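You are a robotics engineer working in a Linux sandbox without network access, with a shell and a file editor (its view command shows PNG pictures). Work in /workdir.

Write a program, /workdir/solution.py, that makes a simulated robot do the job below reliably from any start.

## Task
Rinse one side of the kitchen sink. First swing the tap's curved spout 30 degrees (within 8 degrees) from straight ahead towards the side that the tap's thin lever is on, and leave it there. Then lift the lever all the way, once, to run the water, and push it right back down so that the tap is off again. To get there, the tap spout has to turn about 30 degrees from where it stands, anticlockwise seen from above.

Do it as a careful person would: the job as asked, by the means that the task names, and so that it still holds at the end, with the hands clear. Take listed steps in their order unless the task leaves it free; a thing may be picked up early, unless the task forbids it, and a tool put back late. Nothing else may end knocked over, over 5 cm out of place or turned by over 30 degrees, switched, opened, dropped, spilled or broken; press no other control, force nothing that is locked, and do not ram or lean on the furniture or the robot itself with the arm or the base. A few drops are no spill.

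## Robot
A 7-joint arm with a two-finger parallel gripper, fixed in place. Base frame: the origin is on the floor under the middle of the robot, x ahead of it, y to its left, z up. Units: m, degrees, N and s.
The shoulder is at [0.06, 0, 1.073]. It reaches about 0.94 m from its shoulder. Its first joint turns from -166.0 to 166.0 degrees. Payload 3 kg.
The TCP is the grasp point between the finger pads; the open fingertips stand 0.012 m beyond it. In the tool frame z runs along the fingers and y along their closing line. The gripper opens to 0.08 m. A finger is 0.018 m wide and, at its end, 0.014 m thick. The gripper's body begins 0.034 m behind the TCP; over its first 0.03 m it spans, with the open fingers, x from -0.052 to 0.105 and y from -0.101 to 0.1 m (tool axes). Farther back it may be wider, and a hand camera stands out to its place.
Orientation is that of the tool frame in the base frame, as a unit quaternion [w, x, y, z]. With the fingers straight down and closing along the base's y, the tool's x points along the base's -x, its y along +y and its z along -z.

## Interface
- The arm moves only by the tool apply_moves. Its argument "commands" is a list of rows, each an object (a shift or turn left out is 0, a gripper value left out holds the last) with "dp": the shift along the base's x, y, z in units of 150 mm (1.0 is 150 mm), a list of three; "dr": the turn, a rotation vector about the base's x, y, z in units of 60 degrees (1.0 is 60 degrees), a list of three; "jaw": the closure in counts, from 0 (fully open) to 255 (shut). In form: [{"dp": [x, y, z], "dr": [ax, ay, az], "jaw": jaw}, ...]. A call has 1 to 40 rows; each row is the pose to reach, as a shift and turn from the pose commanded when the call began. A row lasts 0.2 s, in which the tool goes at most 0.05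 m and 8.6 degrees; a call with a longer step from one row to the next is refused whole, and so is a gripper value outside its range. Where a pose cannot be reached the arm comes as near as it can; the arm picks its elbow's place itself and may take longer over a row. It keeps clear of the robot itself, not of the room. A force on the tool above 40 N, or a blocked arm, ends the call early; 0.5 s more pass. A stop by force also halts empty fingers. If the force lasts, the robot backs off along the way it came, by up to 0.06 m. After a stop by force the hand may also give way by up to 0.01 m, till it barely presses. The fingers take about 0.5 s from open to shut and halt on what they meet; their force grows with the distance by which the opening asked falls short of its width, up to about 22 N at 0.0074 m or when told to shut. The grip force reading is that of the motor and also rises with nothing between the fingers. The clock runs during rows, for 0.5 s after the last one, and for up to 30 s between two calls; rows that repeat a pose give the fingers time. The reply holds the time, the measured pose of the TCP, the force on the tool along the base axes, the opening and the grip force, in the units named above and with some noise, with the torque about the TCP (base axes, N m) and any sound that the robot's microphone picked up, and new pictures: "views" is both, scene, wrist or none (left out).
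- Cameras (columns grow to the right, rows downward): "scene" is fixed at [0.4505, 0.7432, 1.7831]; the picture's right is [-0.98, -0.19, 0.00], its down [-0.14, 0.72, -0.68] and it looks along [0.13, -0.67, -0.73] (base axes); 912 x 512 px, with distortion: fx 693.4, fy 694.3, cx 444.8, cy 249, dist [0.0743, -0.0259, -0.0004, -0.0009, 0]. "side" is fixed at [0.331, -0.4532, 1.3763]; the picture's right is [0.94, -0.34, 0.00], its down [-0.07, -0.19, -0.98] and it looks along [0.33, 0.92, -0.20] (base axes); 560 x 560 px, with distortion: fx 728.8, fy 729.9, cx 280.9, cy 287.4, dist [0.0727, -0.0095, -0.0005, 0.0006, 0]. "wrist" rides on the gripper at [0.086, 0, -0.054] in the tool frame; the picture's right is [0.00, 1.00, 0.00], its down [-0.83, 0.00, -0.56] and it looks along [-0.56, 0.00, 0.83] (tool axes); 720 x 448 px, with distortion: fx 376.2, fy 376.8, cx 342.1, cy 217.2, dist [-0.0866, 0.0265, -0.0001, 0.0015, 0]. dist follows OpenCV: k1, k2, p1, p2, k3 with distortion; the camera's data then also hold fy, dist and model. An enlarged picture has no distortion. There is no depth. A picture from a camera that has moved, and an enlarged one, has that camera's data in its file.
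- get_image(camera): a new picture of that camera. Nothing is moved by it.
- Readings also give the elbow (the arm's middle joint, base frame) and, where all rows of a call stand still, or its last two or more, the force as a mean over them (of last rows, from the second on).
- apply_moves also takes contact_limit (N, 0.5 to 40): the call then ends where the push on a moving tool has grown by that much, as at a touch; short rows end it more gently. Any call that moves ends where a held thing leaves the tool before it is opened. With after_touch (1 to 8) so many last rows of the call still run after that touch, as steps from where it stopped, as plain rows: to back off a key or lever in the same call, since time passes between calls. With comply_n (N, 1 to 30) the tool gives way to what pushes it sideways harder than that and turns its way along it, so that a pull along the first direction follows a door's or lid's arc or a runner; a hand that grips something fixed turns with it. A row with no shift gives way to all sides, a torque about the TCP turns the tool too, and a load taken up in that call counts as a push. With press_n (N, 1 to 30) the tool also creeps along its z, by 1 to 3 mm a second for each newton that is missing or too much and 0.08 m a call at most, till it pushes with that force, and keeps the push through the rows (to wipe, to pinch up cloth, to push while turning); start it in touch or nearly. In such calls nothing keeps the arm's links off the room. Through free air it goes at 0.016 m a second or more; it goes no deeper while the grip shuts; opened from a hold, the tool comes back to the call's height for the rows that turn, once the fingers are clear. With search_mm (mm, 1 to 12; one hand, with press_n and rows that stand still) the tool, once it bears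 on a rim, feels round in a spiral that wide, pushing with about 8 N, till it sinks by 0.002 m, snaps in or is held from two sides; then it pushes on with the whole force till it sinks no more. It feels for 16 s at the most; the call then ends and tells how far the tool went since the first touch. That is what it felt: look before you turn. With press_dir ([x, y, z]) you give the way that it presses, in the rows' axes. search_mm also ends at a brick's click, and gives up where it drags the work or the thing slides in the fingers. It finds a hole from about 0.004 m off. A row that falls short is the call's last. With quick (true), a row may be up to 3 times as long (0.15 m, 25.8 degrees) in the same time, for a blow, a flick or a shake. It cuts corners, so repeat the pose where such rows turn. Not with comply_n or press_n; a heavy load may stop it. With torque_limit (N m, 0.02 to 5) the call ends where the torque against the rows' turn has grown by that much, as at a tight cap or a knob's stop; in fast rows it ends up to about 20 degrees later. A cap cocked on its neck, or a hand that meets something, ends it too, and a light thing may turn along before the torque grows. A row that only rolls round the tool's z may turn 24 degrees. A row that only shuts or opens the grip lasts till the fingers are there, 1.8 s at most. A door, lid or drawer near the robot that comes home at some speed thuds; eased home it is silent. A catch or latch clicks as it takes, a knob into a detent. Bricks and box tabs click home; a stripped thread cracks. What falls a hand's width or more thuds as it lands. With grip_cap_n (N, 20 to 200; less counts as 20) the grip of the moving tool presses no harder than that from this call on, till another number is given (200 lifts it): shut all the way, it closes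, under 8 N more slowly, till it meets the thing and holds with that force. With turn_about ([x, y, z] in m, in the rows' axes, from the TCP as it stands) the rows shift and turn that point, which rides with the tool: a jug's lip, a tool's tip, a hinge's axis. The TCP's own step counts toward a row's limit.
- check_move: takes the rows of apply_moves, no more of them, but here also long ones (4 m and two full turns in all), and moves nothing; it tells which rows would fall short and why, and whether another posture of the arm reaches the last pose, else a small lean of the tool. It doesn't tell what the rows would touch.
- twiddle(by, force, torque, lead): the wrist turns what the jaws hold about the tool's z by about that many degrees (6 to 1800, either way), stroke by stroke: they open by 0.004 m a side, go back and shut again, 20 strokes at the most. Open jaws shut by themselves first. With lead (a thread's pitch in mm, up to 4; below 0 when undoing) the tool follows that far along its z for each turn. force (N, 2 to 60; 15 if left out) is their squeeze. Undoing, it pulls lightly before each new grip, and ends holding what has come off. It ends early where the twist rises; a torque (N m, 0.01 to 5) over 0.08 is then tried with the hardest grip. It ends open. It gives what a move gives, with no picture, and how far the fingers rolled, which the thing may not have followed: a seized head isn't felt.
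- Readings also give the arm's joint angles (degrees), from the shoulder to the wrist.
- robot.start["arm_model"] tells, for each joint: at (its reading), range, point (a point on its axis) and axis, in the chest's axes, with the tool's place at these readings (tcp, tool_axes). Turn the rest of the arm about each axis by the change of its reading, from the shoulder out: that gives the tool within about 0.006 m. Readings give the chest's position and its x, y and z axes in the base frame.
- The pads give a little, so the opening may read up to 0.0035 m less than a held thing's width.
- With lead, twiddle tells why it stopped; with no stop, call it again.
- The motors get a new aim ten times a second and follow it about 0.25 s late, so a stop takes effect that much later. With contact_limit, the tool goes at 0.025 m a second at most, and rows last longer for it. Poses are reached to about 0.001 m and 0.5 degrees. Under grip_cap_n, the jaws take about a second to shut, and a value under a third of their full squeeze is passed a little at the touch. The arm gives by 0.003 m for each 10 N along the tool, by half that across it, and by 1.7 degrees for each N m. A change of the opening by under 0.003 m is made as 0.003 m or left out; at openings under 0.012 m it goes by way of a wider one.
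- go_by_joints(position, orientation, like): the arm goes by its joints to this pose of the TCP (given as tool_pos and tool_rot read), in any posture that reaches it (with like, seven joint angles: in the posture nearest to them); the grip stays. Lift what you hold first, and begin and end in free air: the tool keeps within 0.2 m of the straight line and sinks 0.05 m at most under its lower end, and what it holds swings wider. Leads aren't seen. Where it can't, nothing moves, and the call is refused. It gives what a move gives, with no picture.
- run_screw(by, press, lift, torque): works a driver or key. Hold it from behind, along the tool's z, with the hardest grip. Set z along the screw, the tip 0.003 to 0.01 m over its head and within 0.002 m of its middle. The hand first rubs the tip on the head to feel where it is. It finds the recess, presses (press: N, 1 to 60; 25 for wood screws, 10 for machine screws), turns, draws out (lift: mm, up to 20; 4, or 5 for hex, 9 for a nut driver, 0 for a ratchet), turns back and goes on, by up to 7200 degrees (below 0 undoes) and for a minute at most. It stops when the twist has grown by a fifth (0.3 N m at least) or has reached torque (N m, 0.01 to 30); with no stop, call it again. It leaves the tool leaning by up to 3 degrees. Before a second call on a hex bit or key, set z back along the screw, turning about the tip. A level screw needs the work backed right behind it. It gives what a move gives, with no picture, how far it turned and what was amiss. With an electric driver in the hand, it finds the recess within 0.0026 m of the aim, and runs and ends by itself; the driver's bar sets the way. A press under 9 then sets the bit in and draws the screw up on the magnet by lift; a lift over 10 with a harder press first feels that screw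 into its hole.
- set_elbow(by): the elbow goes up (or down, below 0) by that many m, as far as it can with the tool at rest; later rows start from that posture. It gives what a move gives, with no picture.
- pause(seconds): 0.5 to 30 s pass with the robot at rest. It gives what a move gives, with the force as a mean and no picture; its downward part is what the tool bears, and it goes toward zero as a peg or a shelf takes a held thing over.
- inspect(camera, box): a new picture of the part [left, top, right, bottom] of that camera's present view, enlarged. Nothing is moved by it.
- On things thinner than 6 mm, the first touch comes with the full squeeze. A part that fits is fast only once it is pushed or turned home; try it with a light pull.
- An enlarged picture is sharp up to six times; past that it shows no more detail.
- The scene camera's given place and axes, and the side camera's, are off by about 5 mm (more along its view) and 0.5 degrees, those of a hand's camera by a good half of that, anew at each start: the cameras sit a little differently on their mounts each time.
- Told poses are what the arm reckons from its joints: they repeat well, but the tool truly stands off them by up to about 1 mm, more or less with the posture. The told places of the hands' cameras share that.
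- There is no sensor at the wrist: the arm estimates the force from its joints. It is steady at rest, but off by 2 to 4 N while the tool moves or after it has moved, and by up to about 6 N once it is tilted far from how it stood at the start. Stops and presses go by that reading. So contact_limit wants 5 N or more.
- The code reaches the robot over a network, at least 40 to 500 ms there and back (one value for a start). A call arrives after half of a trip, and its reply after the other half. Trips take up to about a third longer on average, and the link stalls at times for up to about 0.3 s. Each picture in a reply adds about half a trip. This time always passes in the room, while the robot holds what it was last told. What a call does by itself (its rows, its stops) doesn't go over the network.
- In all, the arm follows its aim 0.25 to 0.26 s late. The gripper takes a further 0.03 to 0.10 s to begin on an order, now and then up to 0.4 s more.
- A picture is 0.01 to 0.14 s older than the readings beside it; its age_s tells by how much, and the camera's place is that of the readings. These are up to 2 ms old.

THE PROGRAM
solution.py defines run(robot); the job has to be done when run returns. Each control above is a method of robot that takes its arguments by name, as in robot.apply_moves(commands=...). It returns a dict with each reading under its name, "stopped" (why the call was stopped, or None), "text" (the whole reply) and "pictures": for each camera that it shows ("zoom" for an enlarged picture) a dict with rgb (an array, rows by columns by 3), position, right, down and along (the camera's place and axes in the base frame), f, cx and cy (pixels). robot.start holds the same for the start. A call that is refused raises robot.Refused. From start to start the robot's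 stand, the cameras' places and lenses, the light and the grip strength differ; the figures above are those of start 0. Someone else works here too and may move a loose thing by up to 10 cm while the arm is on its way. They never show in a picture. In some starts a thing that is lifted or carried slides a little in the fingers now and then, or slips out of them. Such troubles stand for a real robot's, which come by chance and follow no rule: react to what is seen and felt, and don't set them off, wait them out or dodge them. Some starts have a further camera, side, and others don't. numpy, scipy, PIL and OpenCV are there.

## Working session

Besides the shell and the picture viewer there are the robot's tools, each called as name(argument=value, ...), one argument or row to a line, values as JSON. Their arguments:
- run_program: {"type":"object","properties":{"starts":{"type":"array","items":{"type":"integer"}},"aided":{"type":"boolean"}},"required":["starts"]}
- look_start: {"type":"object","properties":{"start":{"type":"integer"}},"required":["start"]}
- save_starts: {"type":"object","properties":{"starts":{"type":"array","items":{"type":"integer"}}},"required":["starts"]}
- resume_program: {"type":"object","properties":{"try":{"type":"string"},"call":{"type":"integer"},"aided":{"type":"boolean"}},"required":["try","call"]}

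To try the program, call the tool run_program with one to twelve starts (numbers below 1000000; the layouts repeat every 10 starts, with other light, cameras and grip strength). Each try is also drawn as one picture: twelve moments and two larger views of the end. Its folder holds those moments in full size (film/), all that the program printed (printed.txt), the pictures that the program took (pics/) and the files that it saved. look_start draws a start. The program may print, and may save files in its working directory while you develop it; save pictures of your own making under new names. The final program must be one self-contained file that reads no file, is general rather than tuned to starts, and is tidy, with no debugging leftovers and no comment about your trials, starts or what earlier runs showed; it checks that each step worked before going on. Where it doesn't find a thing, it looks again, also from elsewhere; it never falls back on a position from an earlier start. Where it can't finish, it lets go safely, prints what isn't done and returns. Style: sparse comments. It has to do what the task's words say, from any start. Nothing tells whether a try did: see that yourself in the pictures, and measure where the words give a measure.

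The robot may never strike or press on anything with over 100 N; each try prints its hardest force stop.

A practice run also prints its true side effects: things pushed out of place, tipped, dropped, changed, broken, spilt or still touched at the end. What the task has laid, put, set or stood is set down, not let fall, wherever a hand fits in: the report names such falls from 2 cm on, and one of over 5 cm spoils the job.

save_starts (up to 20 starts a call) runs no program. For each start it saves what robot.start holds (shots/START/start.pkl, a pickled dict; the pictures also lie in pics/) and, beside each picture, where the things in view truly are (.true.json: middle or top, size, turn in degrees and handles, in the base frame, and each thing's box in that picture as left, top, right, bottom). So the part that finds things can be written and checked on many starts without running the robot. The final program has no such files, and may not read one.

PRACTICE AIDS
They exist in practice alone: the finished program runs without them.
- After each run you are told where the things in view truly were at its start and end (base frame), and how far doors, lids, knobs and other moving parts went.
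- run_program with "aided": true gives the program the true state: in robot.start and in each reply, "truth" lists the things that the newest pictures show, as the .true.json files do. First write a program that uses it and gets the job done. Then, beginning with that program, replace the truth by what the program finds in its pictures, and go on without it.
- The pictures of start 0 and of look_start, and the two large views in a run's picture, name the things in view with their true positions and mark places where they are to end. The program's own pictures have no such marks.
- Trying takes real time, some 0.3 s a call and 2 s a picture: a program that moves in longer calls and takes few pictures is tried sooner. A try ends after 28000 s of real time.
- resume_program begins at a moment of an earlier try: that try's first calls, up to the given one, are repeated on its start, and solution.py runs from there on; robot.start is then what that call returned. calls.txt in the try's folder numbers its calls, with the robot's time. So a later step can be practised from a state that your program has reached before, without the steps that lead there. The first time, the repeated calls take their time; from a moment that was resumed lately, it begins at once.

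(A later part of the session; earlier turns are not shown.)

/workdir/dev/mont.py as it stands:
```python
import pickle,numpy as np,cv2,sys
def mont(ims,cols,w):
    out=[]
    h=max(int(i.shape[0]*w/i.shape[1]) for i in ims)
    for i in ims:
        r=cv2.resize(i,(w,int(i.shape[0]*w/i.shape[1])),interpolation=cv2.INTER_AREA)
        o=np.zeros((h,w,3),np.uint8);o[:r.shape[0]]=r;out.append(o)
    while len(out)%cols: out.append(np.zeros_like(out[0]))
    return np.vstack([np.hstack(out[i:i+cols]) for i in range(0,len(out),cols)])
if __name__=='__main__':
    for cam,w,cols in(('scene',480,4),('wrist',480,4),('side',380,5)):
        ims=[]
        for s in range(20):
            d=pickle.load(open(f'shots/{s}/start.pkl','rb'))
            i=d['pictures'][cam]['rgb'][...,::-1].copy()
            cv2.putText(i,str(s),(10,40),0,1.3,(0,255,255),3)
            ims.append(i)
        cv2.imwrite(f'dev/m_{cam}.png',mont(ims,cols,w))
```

View /workdir/dev/m_scene.png

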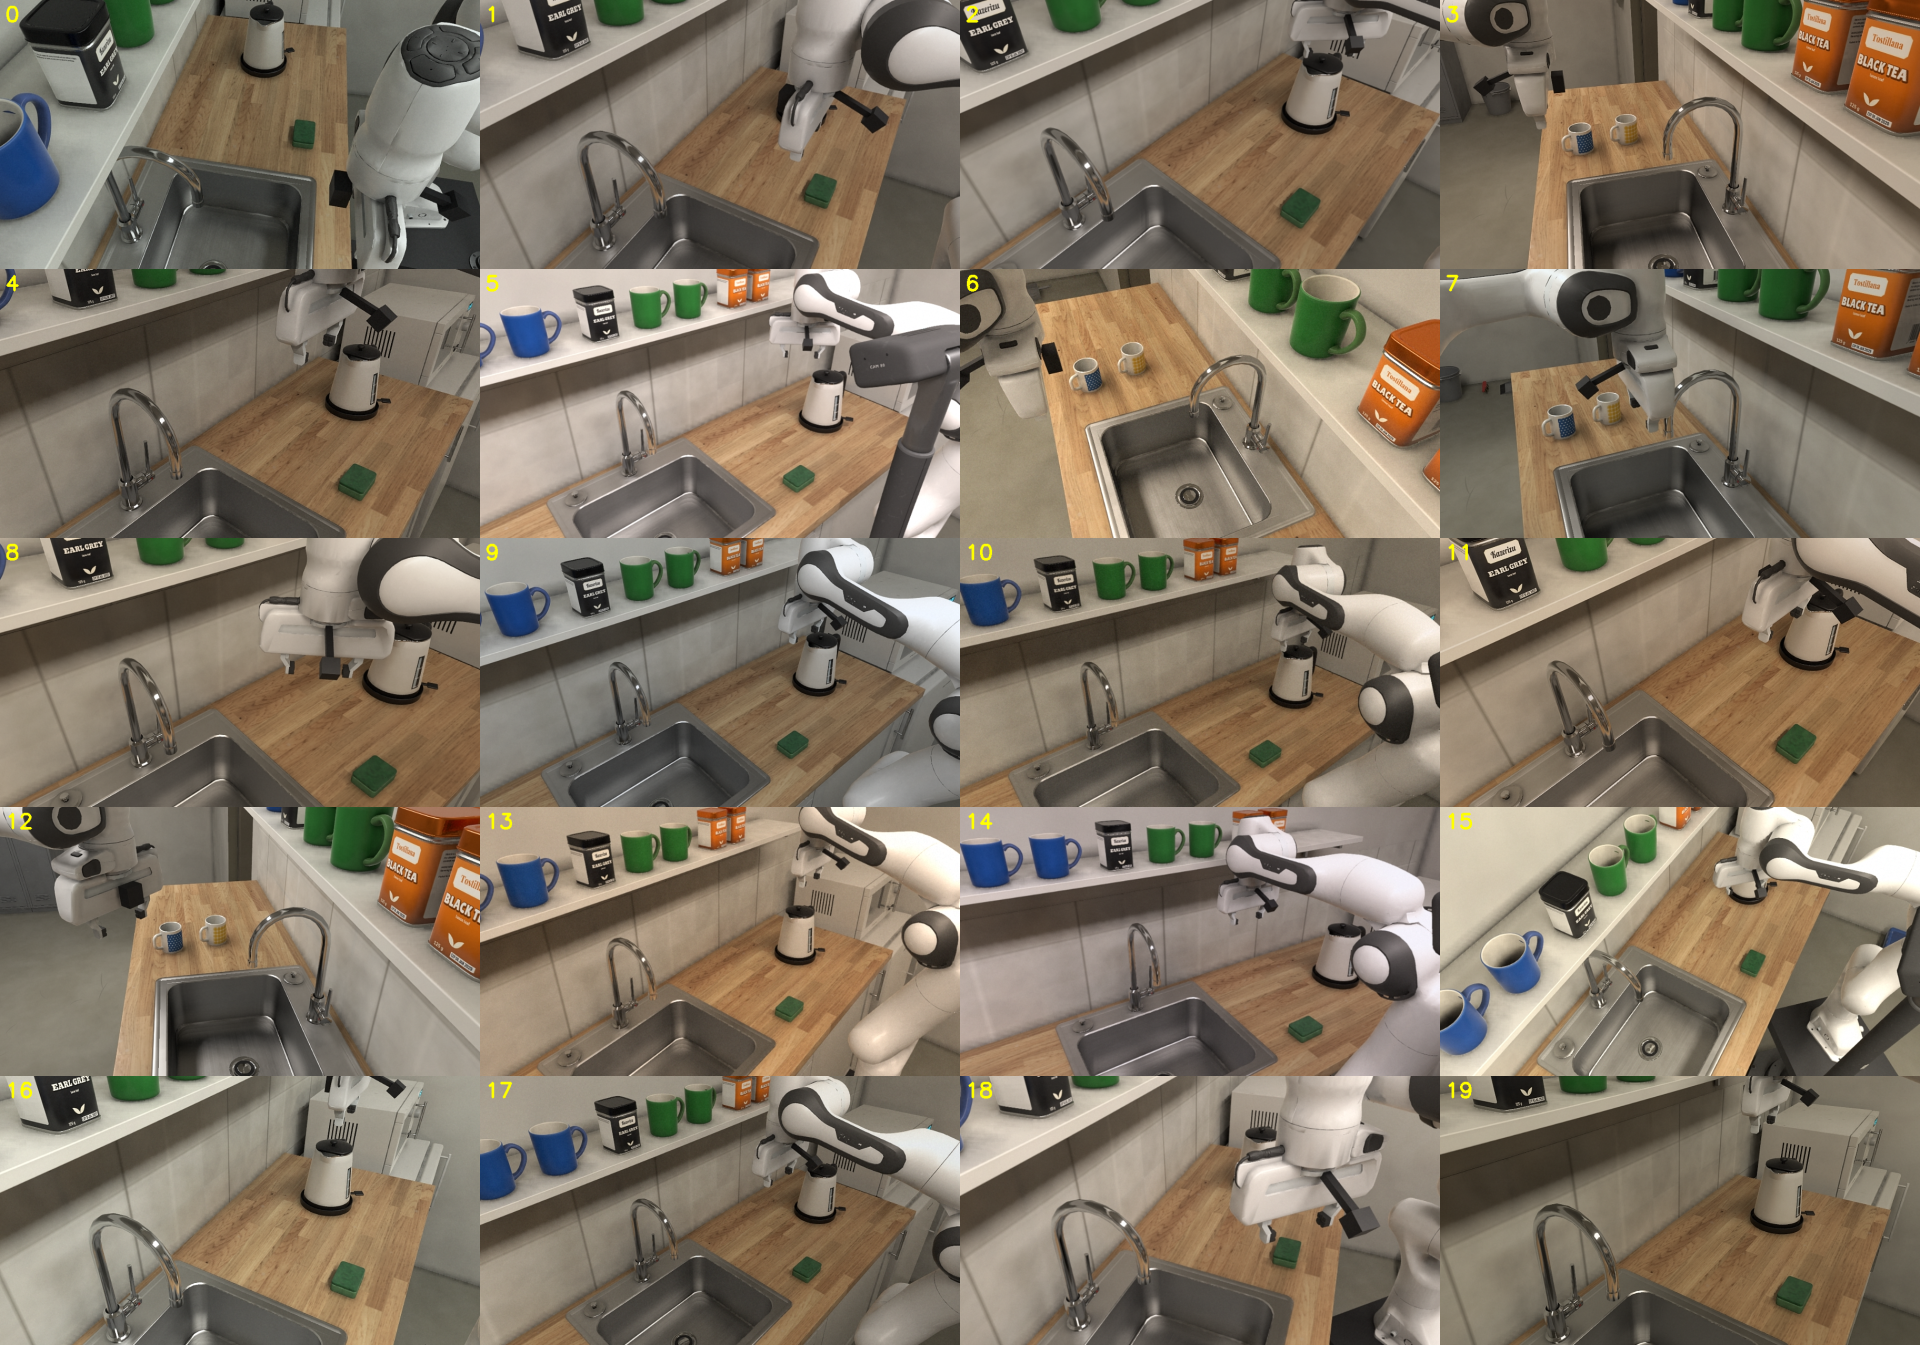

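View /workdir/dev/m_wrist.png

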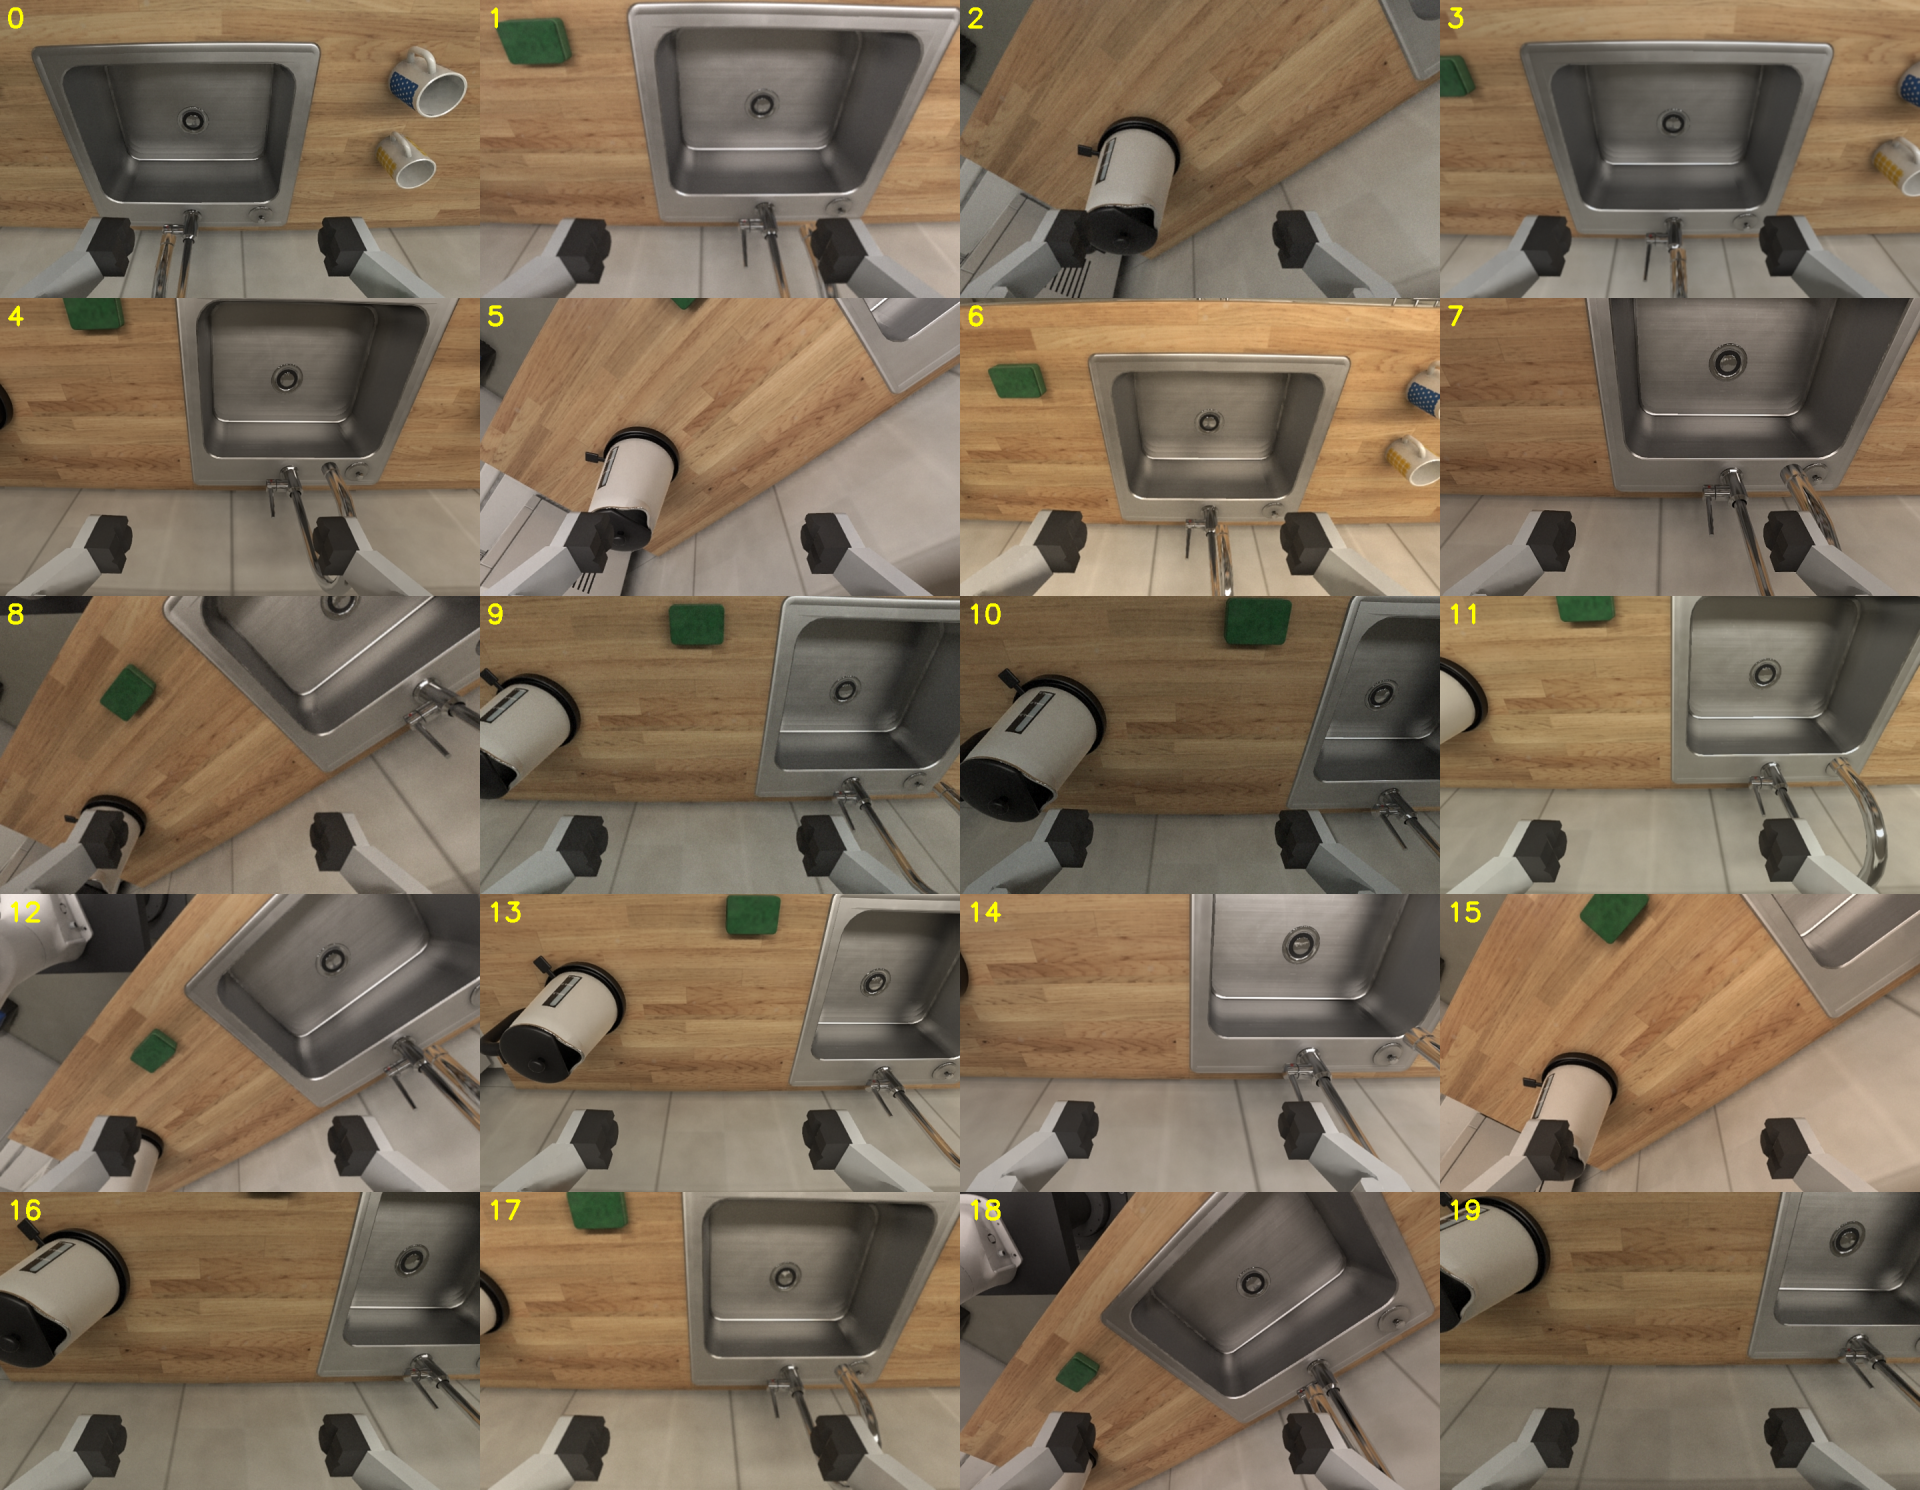

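View /workdir/dev/m_side.png

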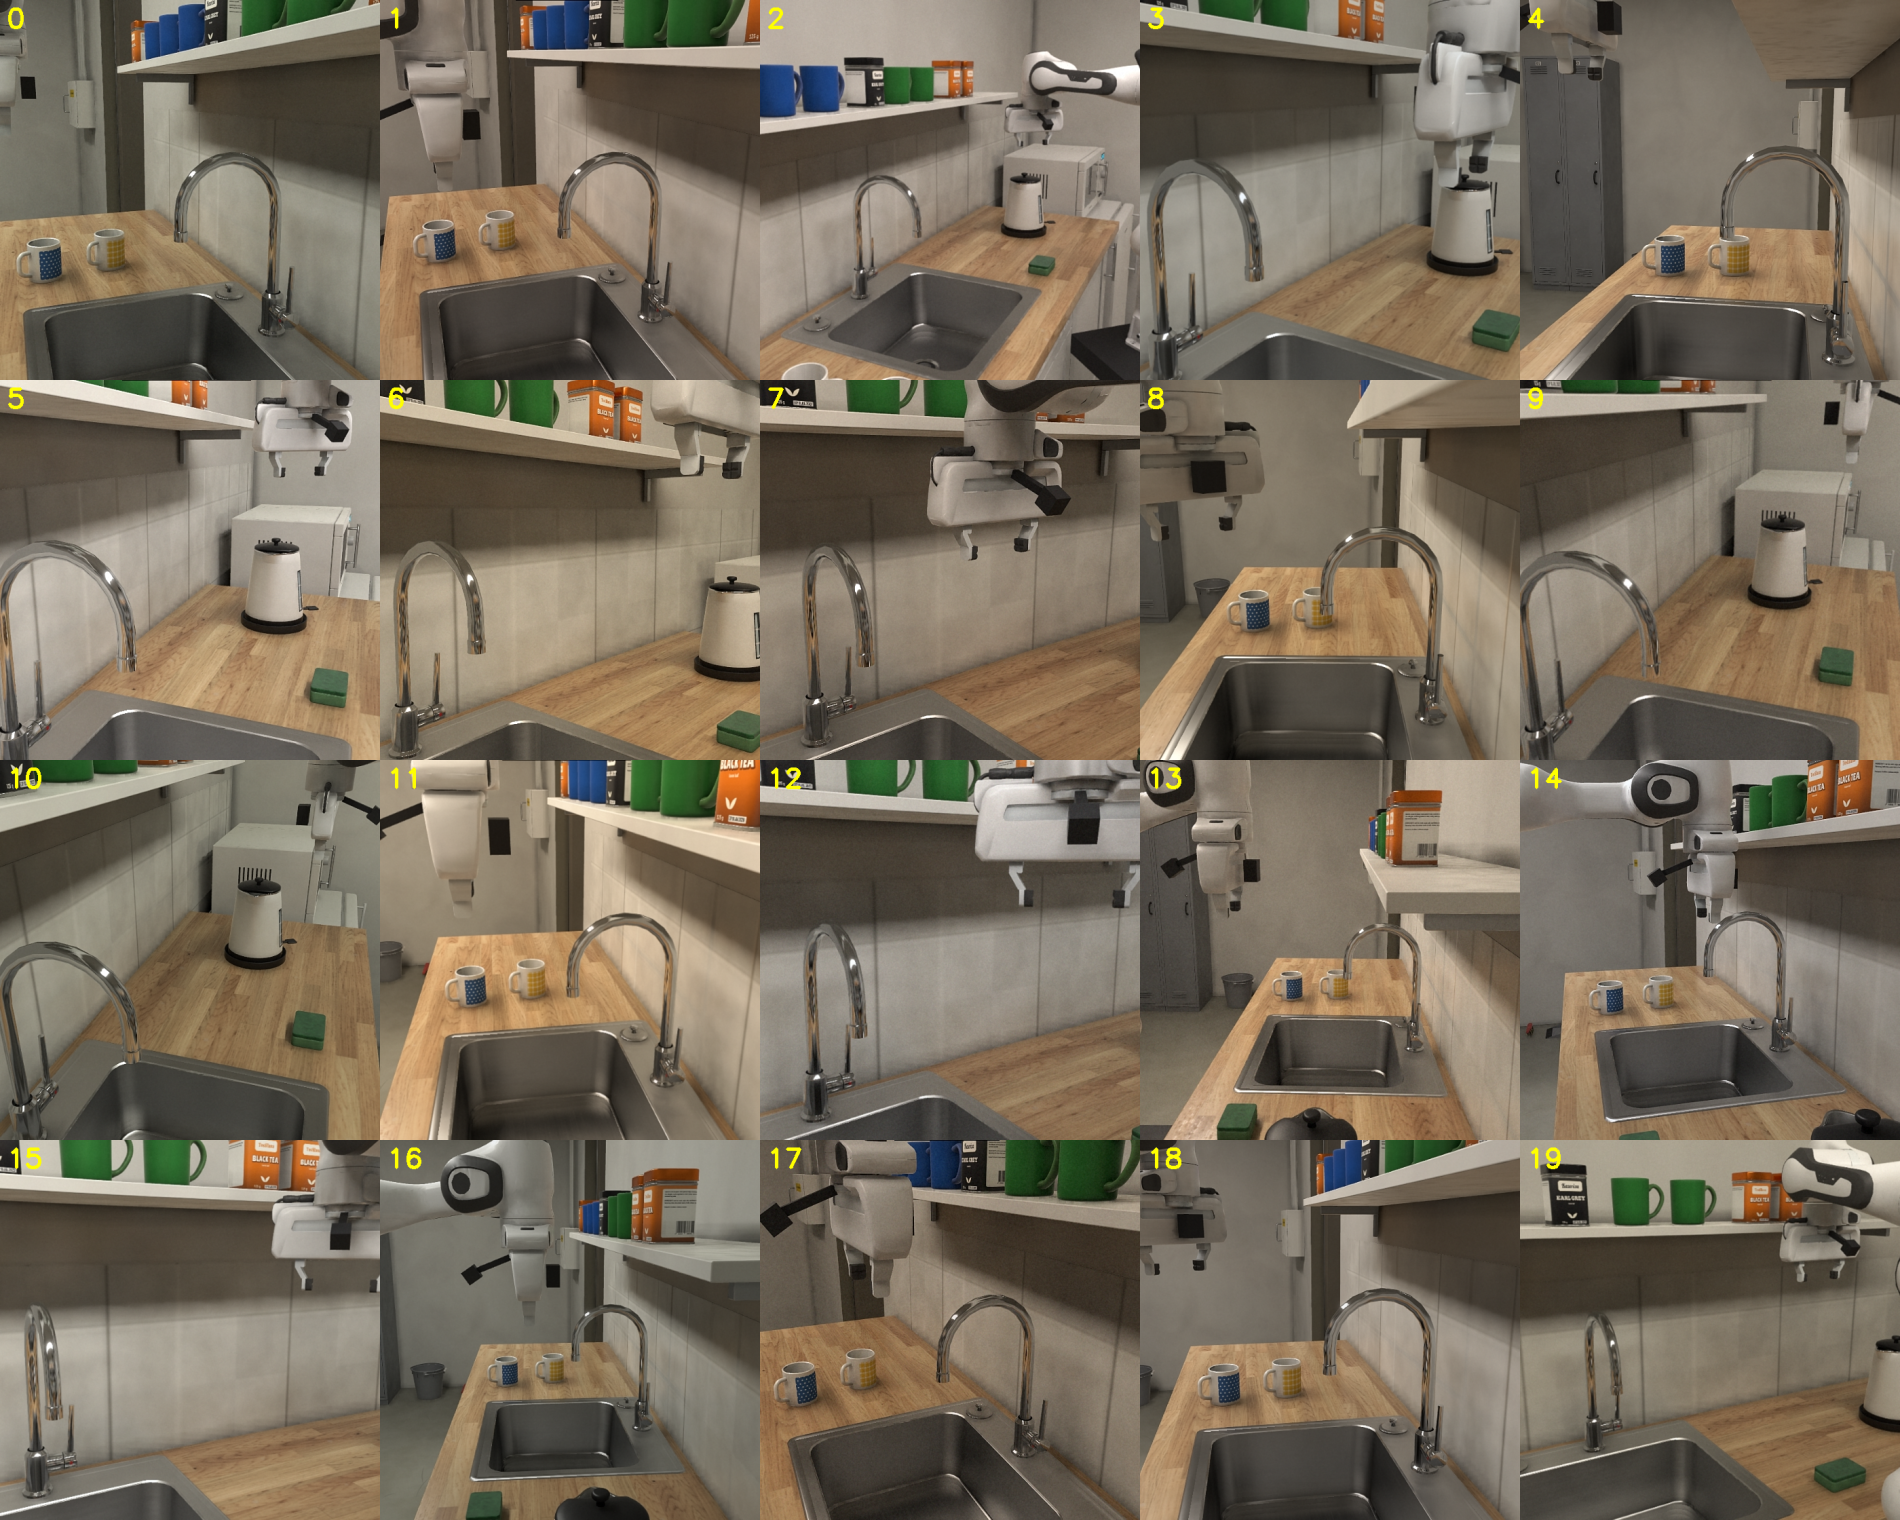

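```bash
cd /workdir; cat > solution.py <<'E'
import numpy as np, pickle
from scipy.spatial.transform import Rotation as Rot

def pose(r):
    w,x,y,z=r['tool_rot']
    return np.array(r['tool_pos']),Rot.from_quat([x,y,z,w]).as_matrix()
def proj(c,P):
    d=np.asarray(P)-c['position']
    x,y,z=d@c['right'],d@c['down'],d@c['along']
    return np.array([c['cx']+c['f']*x/z,c['cy']+c['f']*y/z]).T
def run(robot):
    st={'r':robot.start}; out=[]
    print(robot.start.keys()); print(robot.start.get('truth'))
    def move(p,R,**k):
        p0,R0=pose(st['r'])
        rv=Rot.from_matrix(R@R0.T).as_rotvec(degrees=True)
        n=int(max(np.linalg.norm(p-p0)/0.035,np.linalg.norm(rv)/7))+1
        rows=[{'dp':list((p-p0)*(i+1)/n/0.15),'dr':list(rv*(i+1)/n/60)} for i in range(n)]
        st['r']=robot.apply_moves(commands=rows,**k)
        print(st['r']['text'])
    def zoom(cam,c,P,half):
        u,v=proj(c,P)
        h,w=c['rgb'].shape[:2]
        u=np.clip(u,half,w-half);v=np.clip(v,half,h-half)
        r=robot.inspect(camera=cam,box=[int(u-half),int(v-half),int(u+half),int(v+half)])
        z=r['pictures']['zoom']; out.append((cam+'zoom',z,st['r']['tool_pos'],st['r']['tool_rot'],st['r']['joint angles']))
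        print({k:(v.shape if k=='rgb' else v) for k,v in z.items()})
    def look(c,t):
        a=t-c;a/=np.linalg.norm(a)
        right=np.cross([0,0,1.],a);right/=np.linalg.norm(right)
        down=np.cross(a,right)
        Rc=np.array([right,down,a]).T
        Rt=np.array([[0,1,0],[-.827,0,-.562],[-.562,0,.827]]).T
        R=Rot.from_matrix(Rc@Rt.T).as_matrix()
        return c-R@np.array([.086,0,-.054]),R
    pics=robot.start['pictures']
    zoom('side',pics['side'],[0.794,0.31,0.99],70)
    zoom('side',pics['side'],[0.70,0.35,1.1],160)
    zoom('scene',pics['scene'],[0.794,0.31,0.99],70)
    for c in ([0.36,0.35,1.25],[0.42,0.55,1.2],[0.42,0.2,1.2],[0.52,0.08,1.15],[0.60,0.05,1.13]):
        p,R=look(np.array(c),np.array([0.75,0.33,1.06]))
        move(p,R,views='both')
        for k,v in st['r']['pictures'].items(): out.append((k,v,st['r']['tool_pos'],st['r']['tool_rot'],st['r']['joint angles']))
        w=st['r']['pictures']['wrist']
        zoom('wrist',w,[0.794,0.31,0.99],90)
        zoom('wrist',w,[0.72,0.35,1.1],220)
    pickle.dump(out,open('views.pkl','wb'))
E
```

```text
(no output)
```

run_program(
  starts=[0],
  aided=true,
)

```text
start 0: the program ran to its end; ended at 19 s after 18 calls; force stops 0; side effects: none; picture: runs/002_start0/film.png
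truly, at the start (base frame, m): tap spout middle [0.716, 0.35, 1.182], turned to 0.0 degrees (shut 0.0, open 60.0); tap lever middle [0.794, 0.29, 0.982], turned to 0.0 degrees (shut 0.0, open 40.0); tea tin middle [0.713, 0.4, 1.506], turned -87.0 degrees; mug middle [0.714, 0.546, 1.497], turned -92.0 degrees
truly, at the end (base frame, m): tap spout middle [0.716, 0.35, 1.182], turned to 0.0 degrees (shut 0.0, open 60.0); tap lever middle [0.794, 0.29, 0.982], turned to 0.0 degrees (shut 0.0, open 40.0); mug middle [0.714, 0.108, 1.497], turned -86.0 degrees; mug middle [0.713, 0.244, 1.497], turned -91.0 degrees; tea tin middle [0.713, -0.045, 1.506], turned -88.0 degrees; sponge middle [0.384, -0.07, 0.926]; tea tin middle [0.713, 0.4, 1.506], turned -87.0 degrees
truly, parts that move: tap spout turns from 0 (shut) to 60 (open) degrees: 0 at the start, 0 to 0 on the way, 0 at the end; tap lever turns from 0 (shut) to 40 (open) degrees: 0 at the start, 0 to 0 on the way, 0 at the end
hest position: [0.0002, 0.0001, 1.0728]
chest axes: [[1.0, 0.0, 0.0], [0.0, 1.0, -0.0001], [0.0, 0.0001, 1.0]]
{'position': array([0.4194, 0.2002, 1.1984]), 'right': array([-0.3698,  0.9291,  0.0017]), 'down': array([0.3411, 0.1341, 0.9304]), 'along': array([ 0.8643,  0.3447, -0.3664]), 'f': 924.4, 'cx': 448.9, 'cy': 338.7, 'age_s': 0.108, 'rgb': (450, 720, 3)}
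{'position': array([0.4194, 0.2003, 1.1985]), 'right': array([-0.3698,  0.9291,  0.0017]), 'down': array([0.3411, 0.134 , 0.9304]), 'along': array([ 0.8643,  0.3446, -0.3665]), 'f': 365.0, 'cx': 332.3, 'cy': 213.4, 'age_s': 0.105, 'rgb': (450, 720, 3)}
time: 14.7
tool_pos: [0.588, 0.1528, 1.1658]
tool_rot: [0.32, -0.374, 0.859, 0.139]
force: [0.5, -2.0, 0.4]
wrist_torque: [0.09, -0.02, -0.01]
width: 0.0801
grasp_force: 0.1
joint angles: [72.2, -30.8, -55.5, 136.5, -7.6, 26.4, -28.6]
elbow: [0.0881, -0.137, 1.368]
joints allow a turn about the tool's z of: [170.0, -220.0]
chest position: [0.0001, -0.0, 1.0728]
chest axes: [[1.0, 0.0, 0.0001], [0.0, 1.0, 0.0], [-0.0001, 0.0, 1.0]]
{'position': array([0.5182, 0.0802, 1.149 ]), 'right': array([-0.7286,  0.685 , -0.0034]), 'down': array([0.1755, 0.1917, 0.9656]), 'along': array([ 0.6621,  0.7029, -0.2598]), 'f': 920.7, 'cx': 471.6, 'cy': 376.2, 'age_s': 0.1, 'rgb': (450, 720, 3)}
{'position': array([0.5182, 0.0803, 1.149 ]), 'right': array([-0.7286,  0.6849, -0.0034]), 'down': array([0.1756, 0.1917, 0.9656]), 'along': array([ 0.662 ,  0.7029, -0.2599]), 'f': 364.2, 'cx': 326.6, 'cy': 213.4, 'age_s': 0.084, 'rgb': (450, 720, 3)}
time: 17.9
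tool_pos: [0.6474, 0.1379, 1.1498]
tool_rot: [0.316, -0.478, 0.797, 0.189]
force: [-0.2, -2.4, -0.2]
wrist_torque: [0.07, -0.1, 0.27]
width: 0.0801
grasp_force: 0.0
joint angles: [95.3, -35.2, -79.1, 123.5, -2.6, 34.2, -51.1]
elbow: [0.1559, -0.162, 1.3399]
joints allow a turn about the tool's z of: [200.0, -190.0]
chest position: [0.0002, -0.0, 1.0728]
chest axes: [[1.0, 0.0, 0.0], [0.0, 1.0, -0.0001], [0.0, 0.0001, 1.0]]
{'position': array([0.5995, 0.0505, 1.1288]), 'right': array([-0.8818,  0.4717, -0.0017]), 'down': array([0.1005, 0.1916, 0.9763]), 'along': array([ 0.4608,  0.8607, -0.2164]), 'f': 916.2, 'cx': 499.0, 'cy': 405.9, 'age_s': 0.109, 'rgb': (450, 720, 3)}
{'position': array([0.5994, 0.0506, 1.1288]), 'right': array([-0.8818,  0.4717, -0.0017]), 'down': array([0.1006, 0.1917, 0.9763]), 'along': array([ 0.4608,  0.8607, -0.2165]), 'f': 364.2, 'cx': 326.6, 'cy': 213.4, 'age_s': 0.083, 'rgb': (450, 720, 3)}
```

View /workdir/runs/002_start0/film.png

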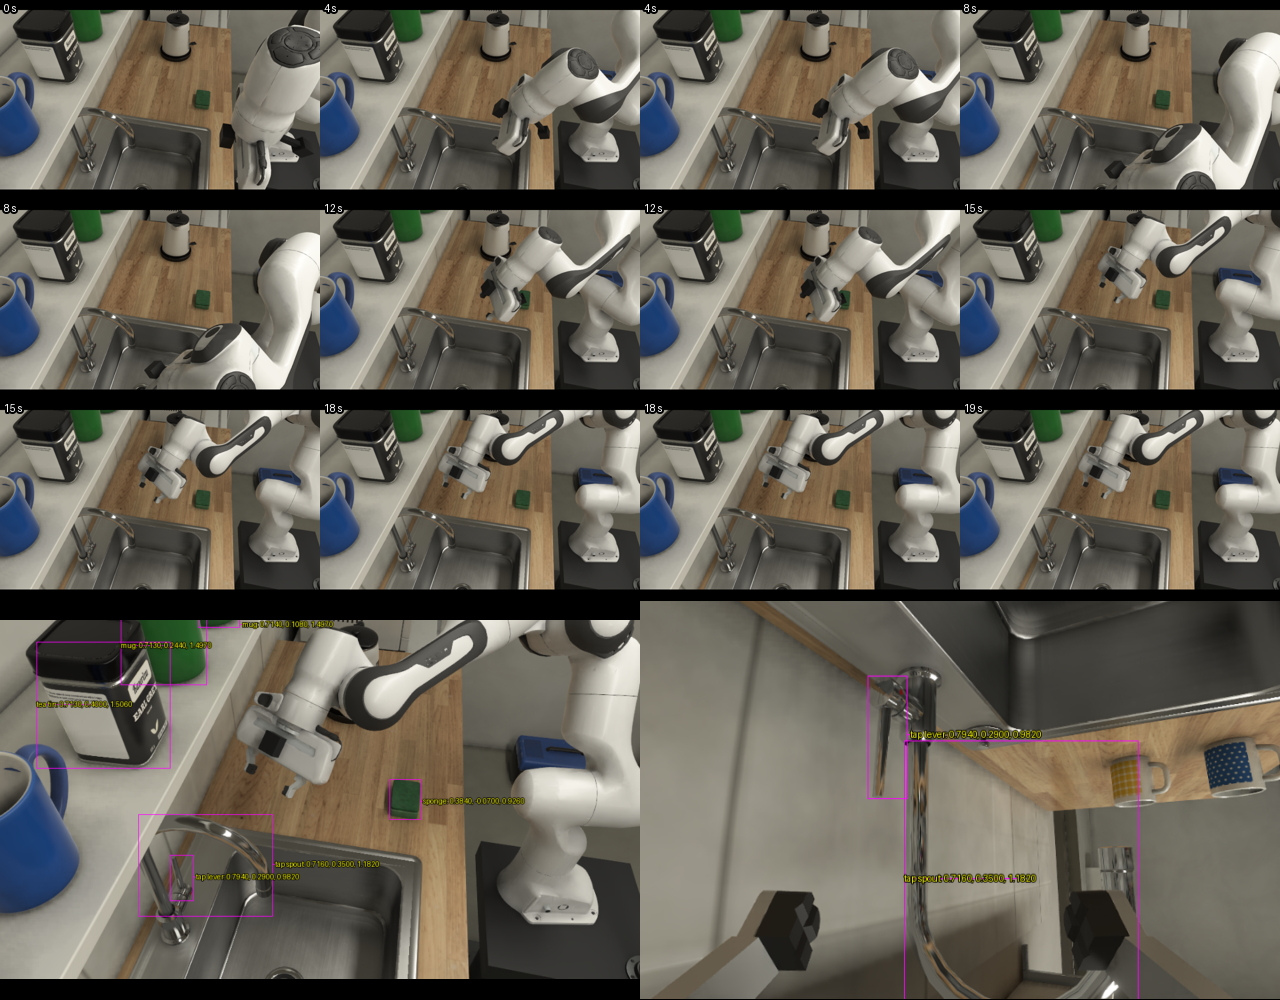

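```bash
cd /workdir; ls runs/002_start0 runs/002_start0/*/; cat runs/002_start0/calls.txt; head -30 runs/002_start0/printed.txt
```

```text
runs/002_start0:
calls.txt
film
film.png
pics
printed.txt
solution.py
views.pkl

runs/002_start0/film/:
00_0s.png
01_4s.png
02_4s.png
03_8s.png
04_8s.png
05_12s.png
06_12s.png
07_15s.png
08_15s.png
09_18s.png
10_18s.png
11_19s.png

runs/002_start0/pics/:
000_scene.json
000_scene.png
000_side.json
000_side.png
000_wrist.json
000_wrist.png
001_zoom.json
001_zoom.png
002_zoom.json
002_zoom.png
003_zoom.json
003_zoom.png
004_scene.json
004_scene.png
004_wrist.json
004_wrist.png
005_zoom.json
005_zoom.png
006_zoom.json
006_zoom.png
007_scene.json
007_scene.png
007_wrist.json
007_wrist.png
008_zoom.json
008_zoom.png
009_zoom.json
009_zoom.png
010_scene.json
010_scene.png
010_wrist.json
010_wrist.png
011_zoom.json
011_zoom.png
012_zoom.json
012_zoom.png
013_scene.json
013_scene.png
013_wrist.json
013_wrist.png
014_zoom.json
014_zoom.png
015_zoom.json
015_zoom.png
016_scene.json
016_scene.png
016_wrist.json
016_wrist.png
017_zoom.json
017_zoom.png
018_zoom.json
018_zoom.png
1 0.2 s inspect
2 0.8 s inspect
3 1.4 s inspect
4 3.6 s apply_moves
5 4.4 s inspect
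6 4.9 s inspect
7 7.7 s apply_moves
8 8.4 s inspect
9 9.0 s inspect
10 11.6 s apply_moves
11 12.4 s inspect
12 12.9 s inspect
13 14.7 s apply_moves
14 15.6 s inspect
15 16.1 s inspect
16 17.9 s apply_moves
17 18.6 s inspect
18 19.1 s inspect
dict_keys(['stopped', 'text', 'time', 'tool_pos', 'tool_rot', 'force', 'wrist_torque', 'width', 'grasp_force', 'joint angles', 'elbow', 'chest position', 'chest axes', 'truth', 'pictures', 'arm_model'])
[{'name': 'tap spout', 'centre': [0.716, 0.35, 1.182], 'handles': [[0.604, 0.35, 1.146]], 'moves': 'turns', 'axis': [0.0, 0.0, 1.0], 'pivot': [0.794, 0.35, 1.002], 'now': 0.0, 'shut_open': [0.0, 60.0]}, {'name': 'tap lever', 'centre': [0.794, 0.29, 0.982], 'handles': [[0.794, 0.285, 1.048]], 'moves': 'turns', 'axis': [0.0, -1.0, 0.0], 'pivot': [0.794, 0.304, 0.962], 'now': 0.0, 'shut_open': [0.0, 40.0]}, {'name': 'tea tin', 'centre': [0.713, 0.4, 1.506], 'size': [0.074, 0.074, 0.113], 'yaw': -87.0, 'tilt': 0, 'foot_top_z': [1.45, 1.563]}, {'name': 'mug', 'centre': [0.714, 0.546, 1.497], 'size': [0.116, 0.078, 0.095], 'yaw': -92.0, 'tilt': 0, 'foot_top_z': [1.45, 1.545], 'handles': [[0.712, 0.493, 1.505]]}]
{'position': array([ 0.331 , -0.4532,  1.3763]), 'right': array([ 0.94  , -0.3412,  0.    ]), 'down': array([-0.0692, -0.1905, -0.9792]), 'along': array([ 0.3341,  0.9205, -0.2027]), 'f': 2935.1, 'cx': -264.2, 'cy': -341.7, 'age_s': 0.079, 'rgb': (560, 560, 3)}
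{'position': array([ 0.331 , -0.4532,  1.3763]), 'right': array([ 0.94  , -0.3412,  0.    ]), 'down': array([-0.0692, -0.1905, -0.9792]), 'along': array([ 0.3341,  0.9205, -0.2027]), 'f': 1282.4, 'cx': 180.6, 'cy': 153.7, 'age_s': 0.08, 'rgb': (560, 560, 3)}
{'position': array([0.4505, 0.7432, 1.7831]), 'right': array([-0.9814, -0.1918,  0.    ]), 'down': array([-0.1409,  0.7211, -0.6784]), 'along': array([ 0.1301, -0.6658, -0.7347]), 'f': 2565.6, 'cx': 1161.8, 'cy': -234.1, 'age_s': 0.111, 'rgb': (514, 912, 3)}
time: 3.6
tool_pos: [0.4614, 0.3446, 1.246]
tool_rot: [0.255, 0.023, 0.967, -0.007]
force: [2.0, -2.7, 0.6]
wrist_torque: [0.19, 0.18, 0.15]
width: 0.0801
grasp_force: 0.0
joint angles: [48.0, -17.4, -0.7, 118.9, -26.0, 61.2, 59.3]
elbow: [0.05, -0.0128, 1.399]
joints allow a turn about the tool's z of: [60.0, -280.0]
chest position: [0.0002, 0.0001, 1.0728]
chest axes: [[1.0, 0.0, 0.0], [0.0, 1.0, -0.0001], [0.0, 0.0001, 1.0]]
{'position': array([0.3585, 0.3507, 1.249 ]), 'right': array([ 0.0486,  0.9988, -0.0033]), 'down': array([ 0.4398, -0.0184,  0.8979]), 'along': array([ 0.8967, -0.0451, -0.4403]), 'f': 928.5, 'cx': 398.6, 'cy': 301.0, 'age_s': 0.102, 'rgb': (450, 720, 3)}
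{'position': array([0.3585, 0.3507, 1.249 ]), 'right': array([ 0.0486,  0.9988, -0.0033]), 'down': array([ 0.44  , -0.0184,  0.8978]), 'along': array([ 0.8966, -0.0451, -0.4404]), 'f': 365.7, 'cx': 343.9, 'cy': 213.3, 'age_s': 0.086, 'rgb': (450, 720, 3)}
time: 7.7
tool_pos: [0.5041, 0.494, 1.2078]
tool_rot: [0.302, 0.277, 0.908, -0.092]
force: [1.0, -0.9, -1.2]
wrist_torque: [0.04, -0.06, -0.13]
width: 0.0801
grasp_force: 0.1
joint angles: [52.0, 18.9, 8.2, 78.3, -39.5, 86.8, 97.4]
elbow: [0.161, 0.149, 1.345]
joints allow a turn about the tool's z of: [20.0, -310.0]
chest position: [0.0002, -0.0, 1.0728]
```

```bash
cd /workdir; python3 -c "
import sys;sys.path.insert(0,'dev')
from mont import *
P='runs/002_start0/pics/'
ims=[cv2.imread(P+f'{i:03d}_zoom.png') for i in (1,2,3)]+[cv2.imread(P+f'{i:03d}_zoom.png')[::-1,::-1] for i in (5,8,11,14,17)]
cv2.imwrite('dev/a.png',mont(ims,3,660))
ims=[cv2.imread(P+f'{i:03d}_wrist.png')[::-1,::-1] for i in (4,7,10,13,16)]+[cv2.imread(P+'012_zoom.png')[::-1,::-1]]
cv2.imwrite('dev/b.png',mont(ims,2,720))
"
```

```text
(no output)
```

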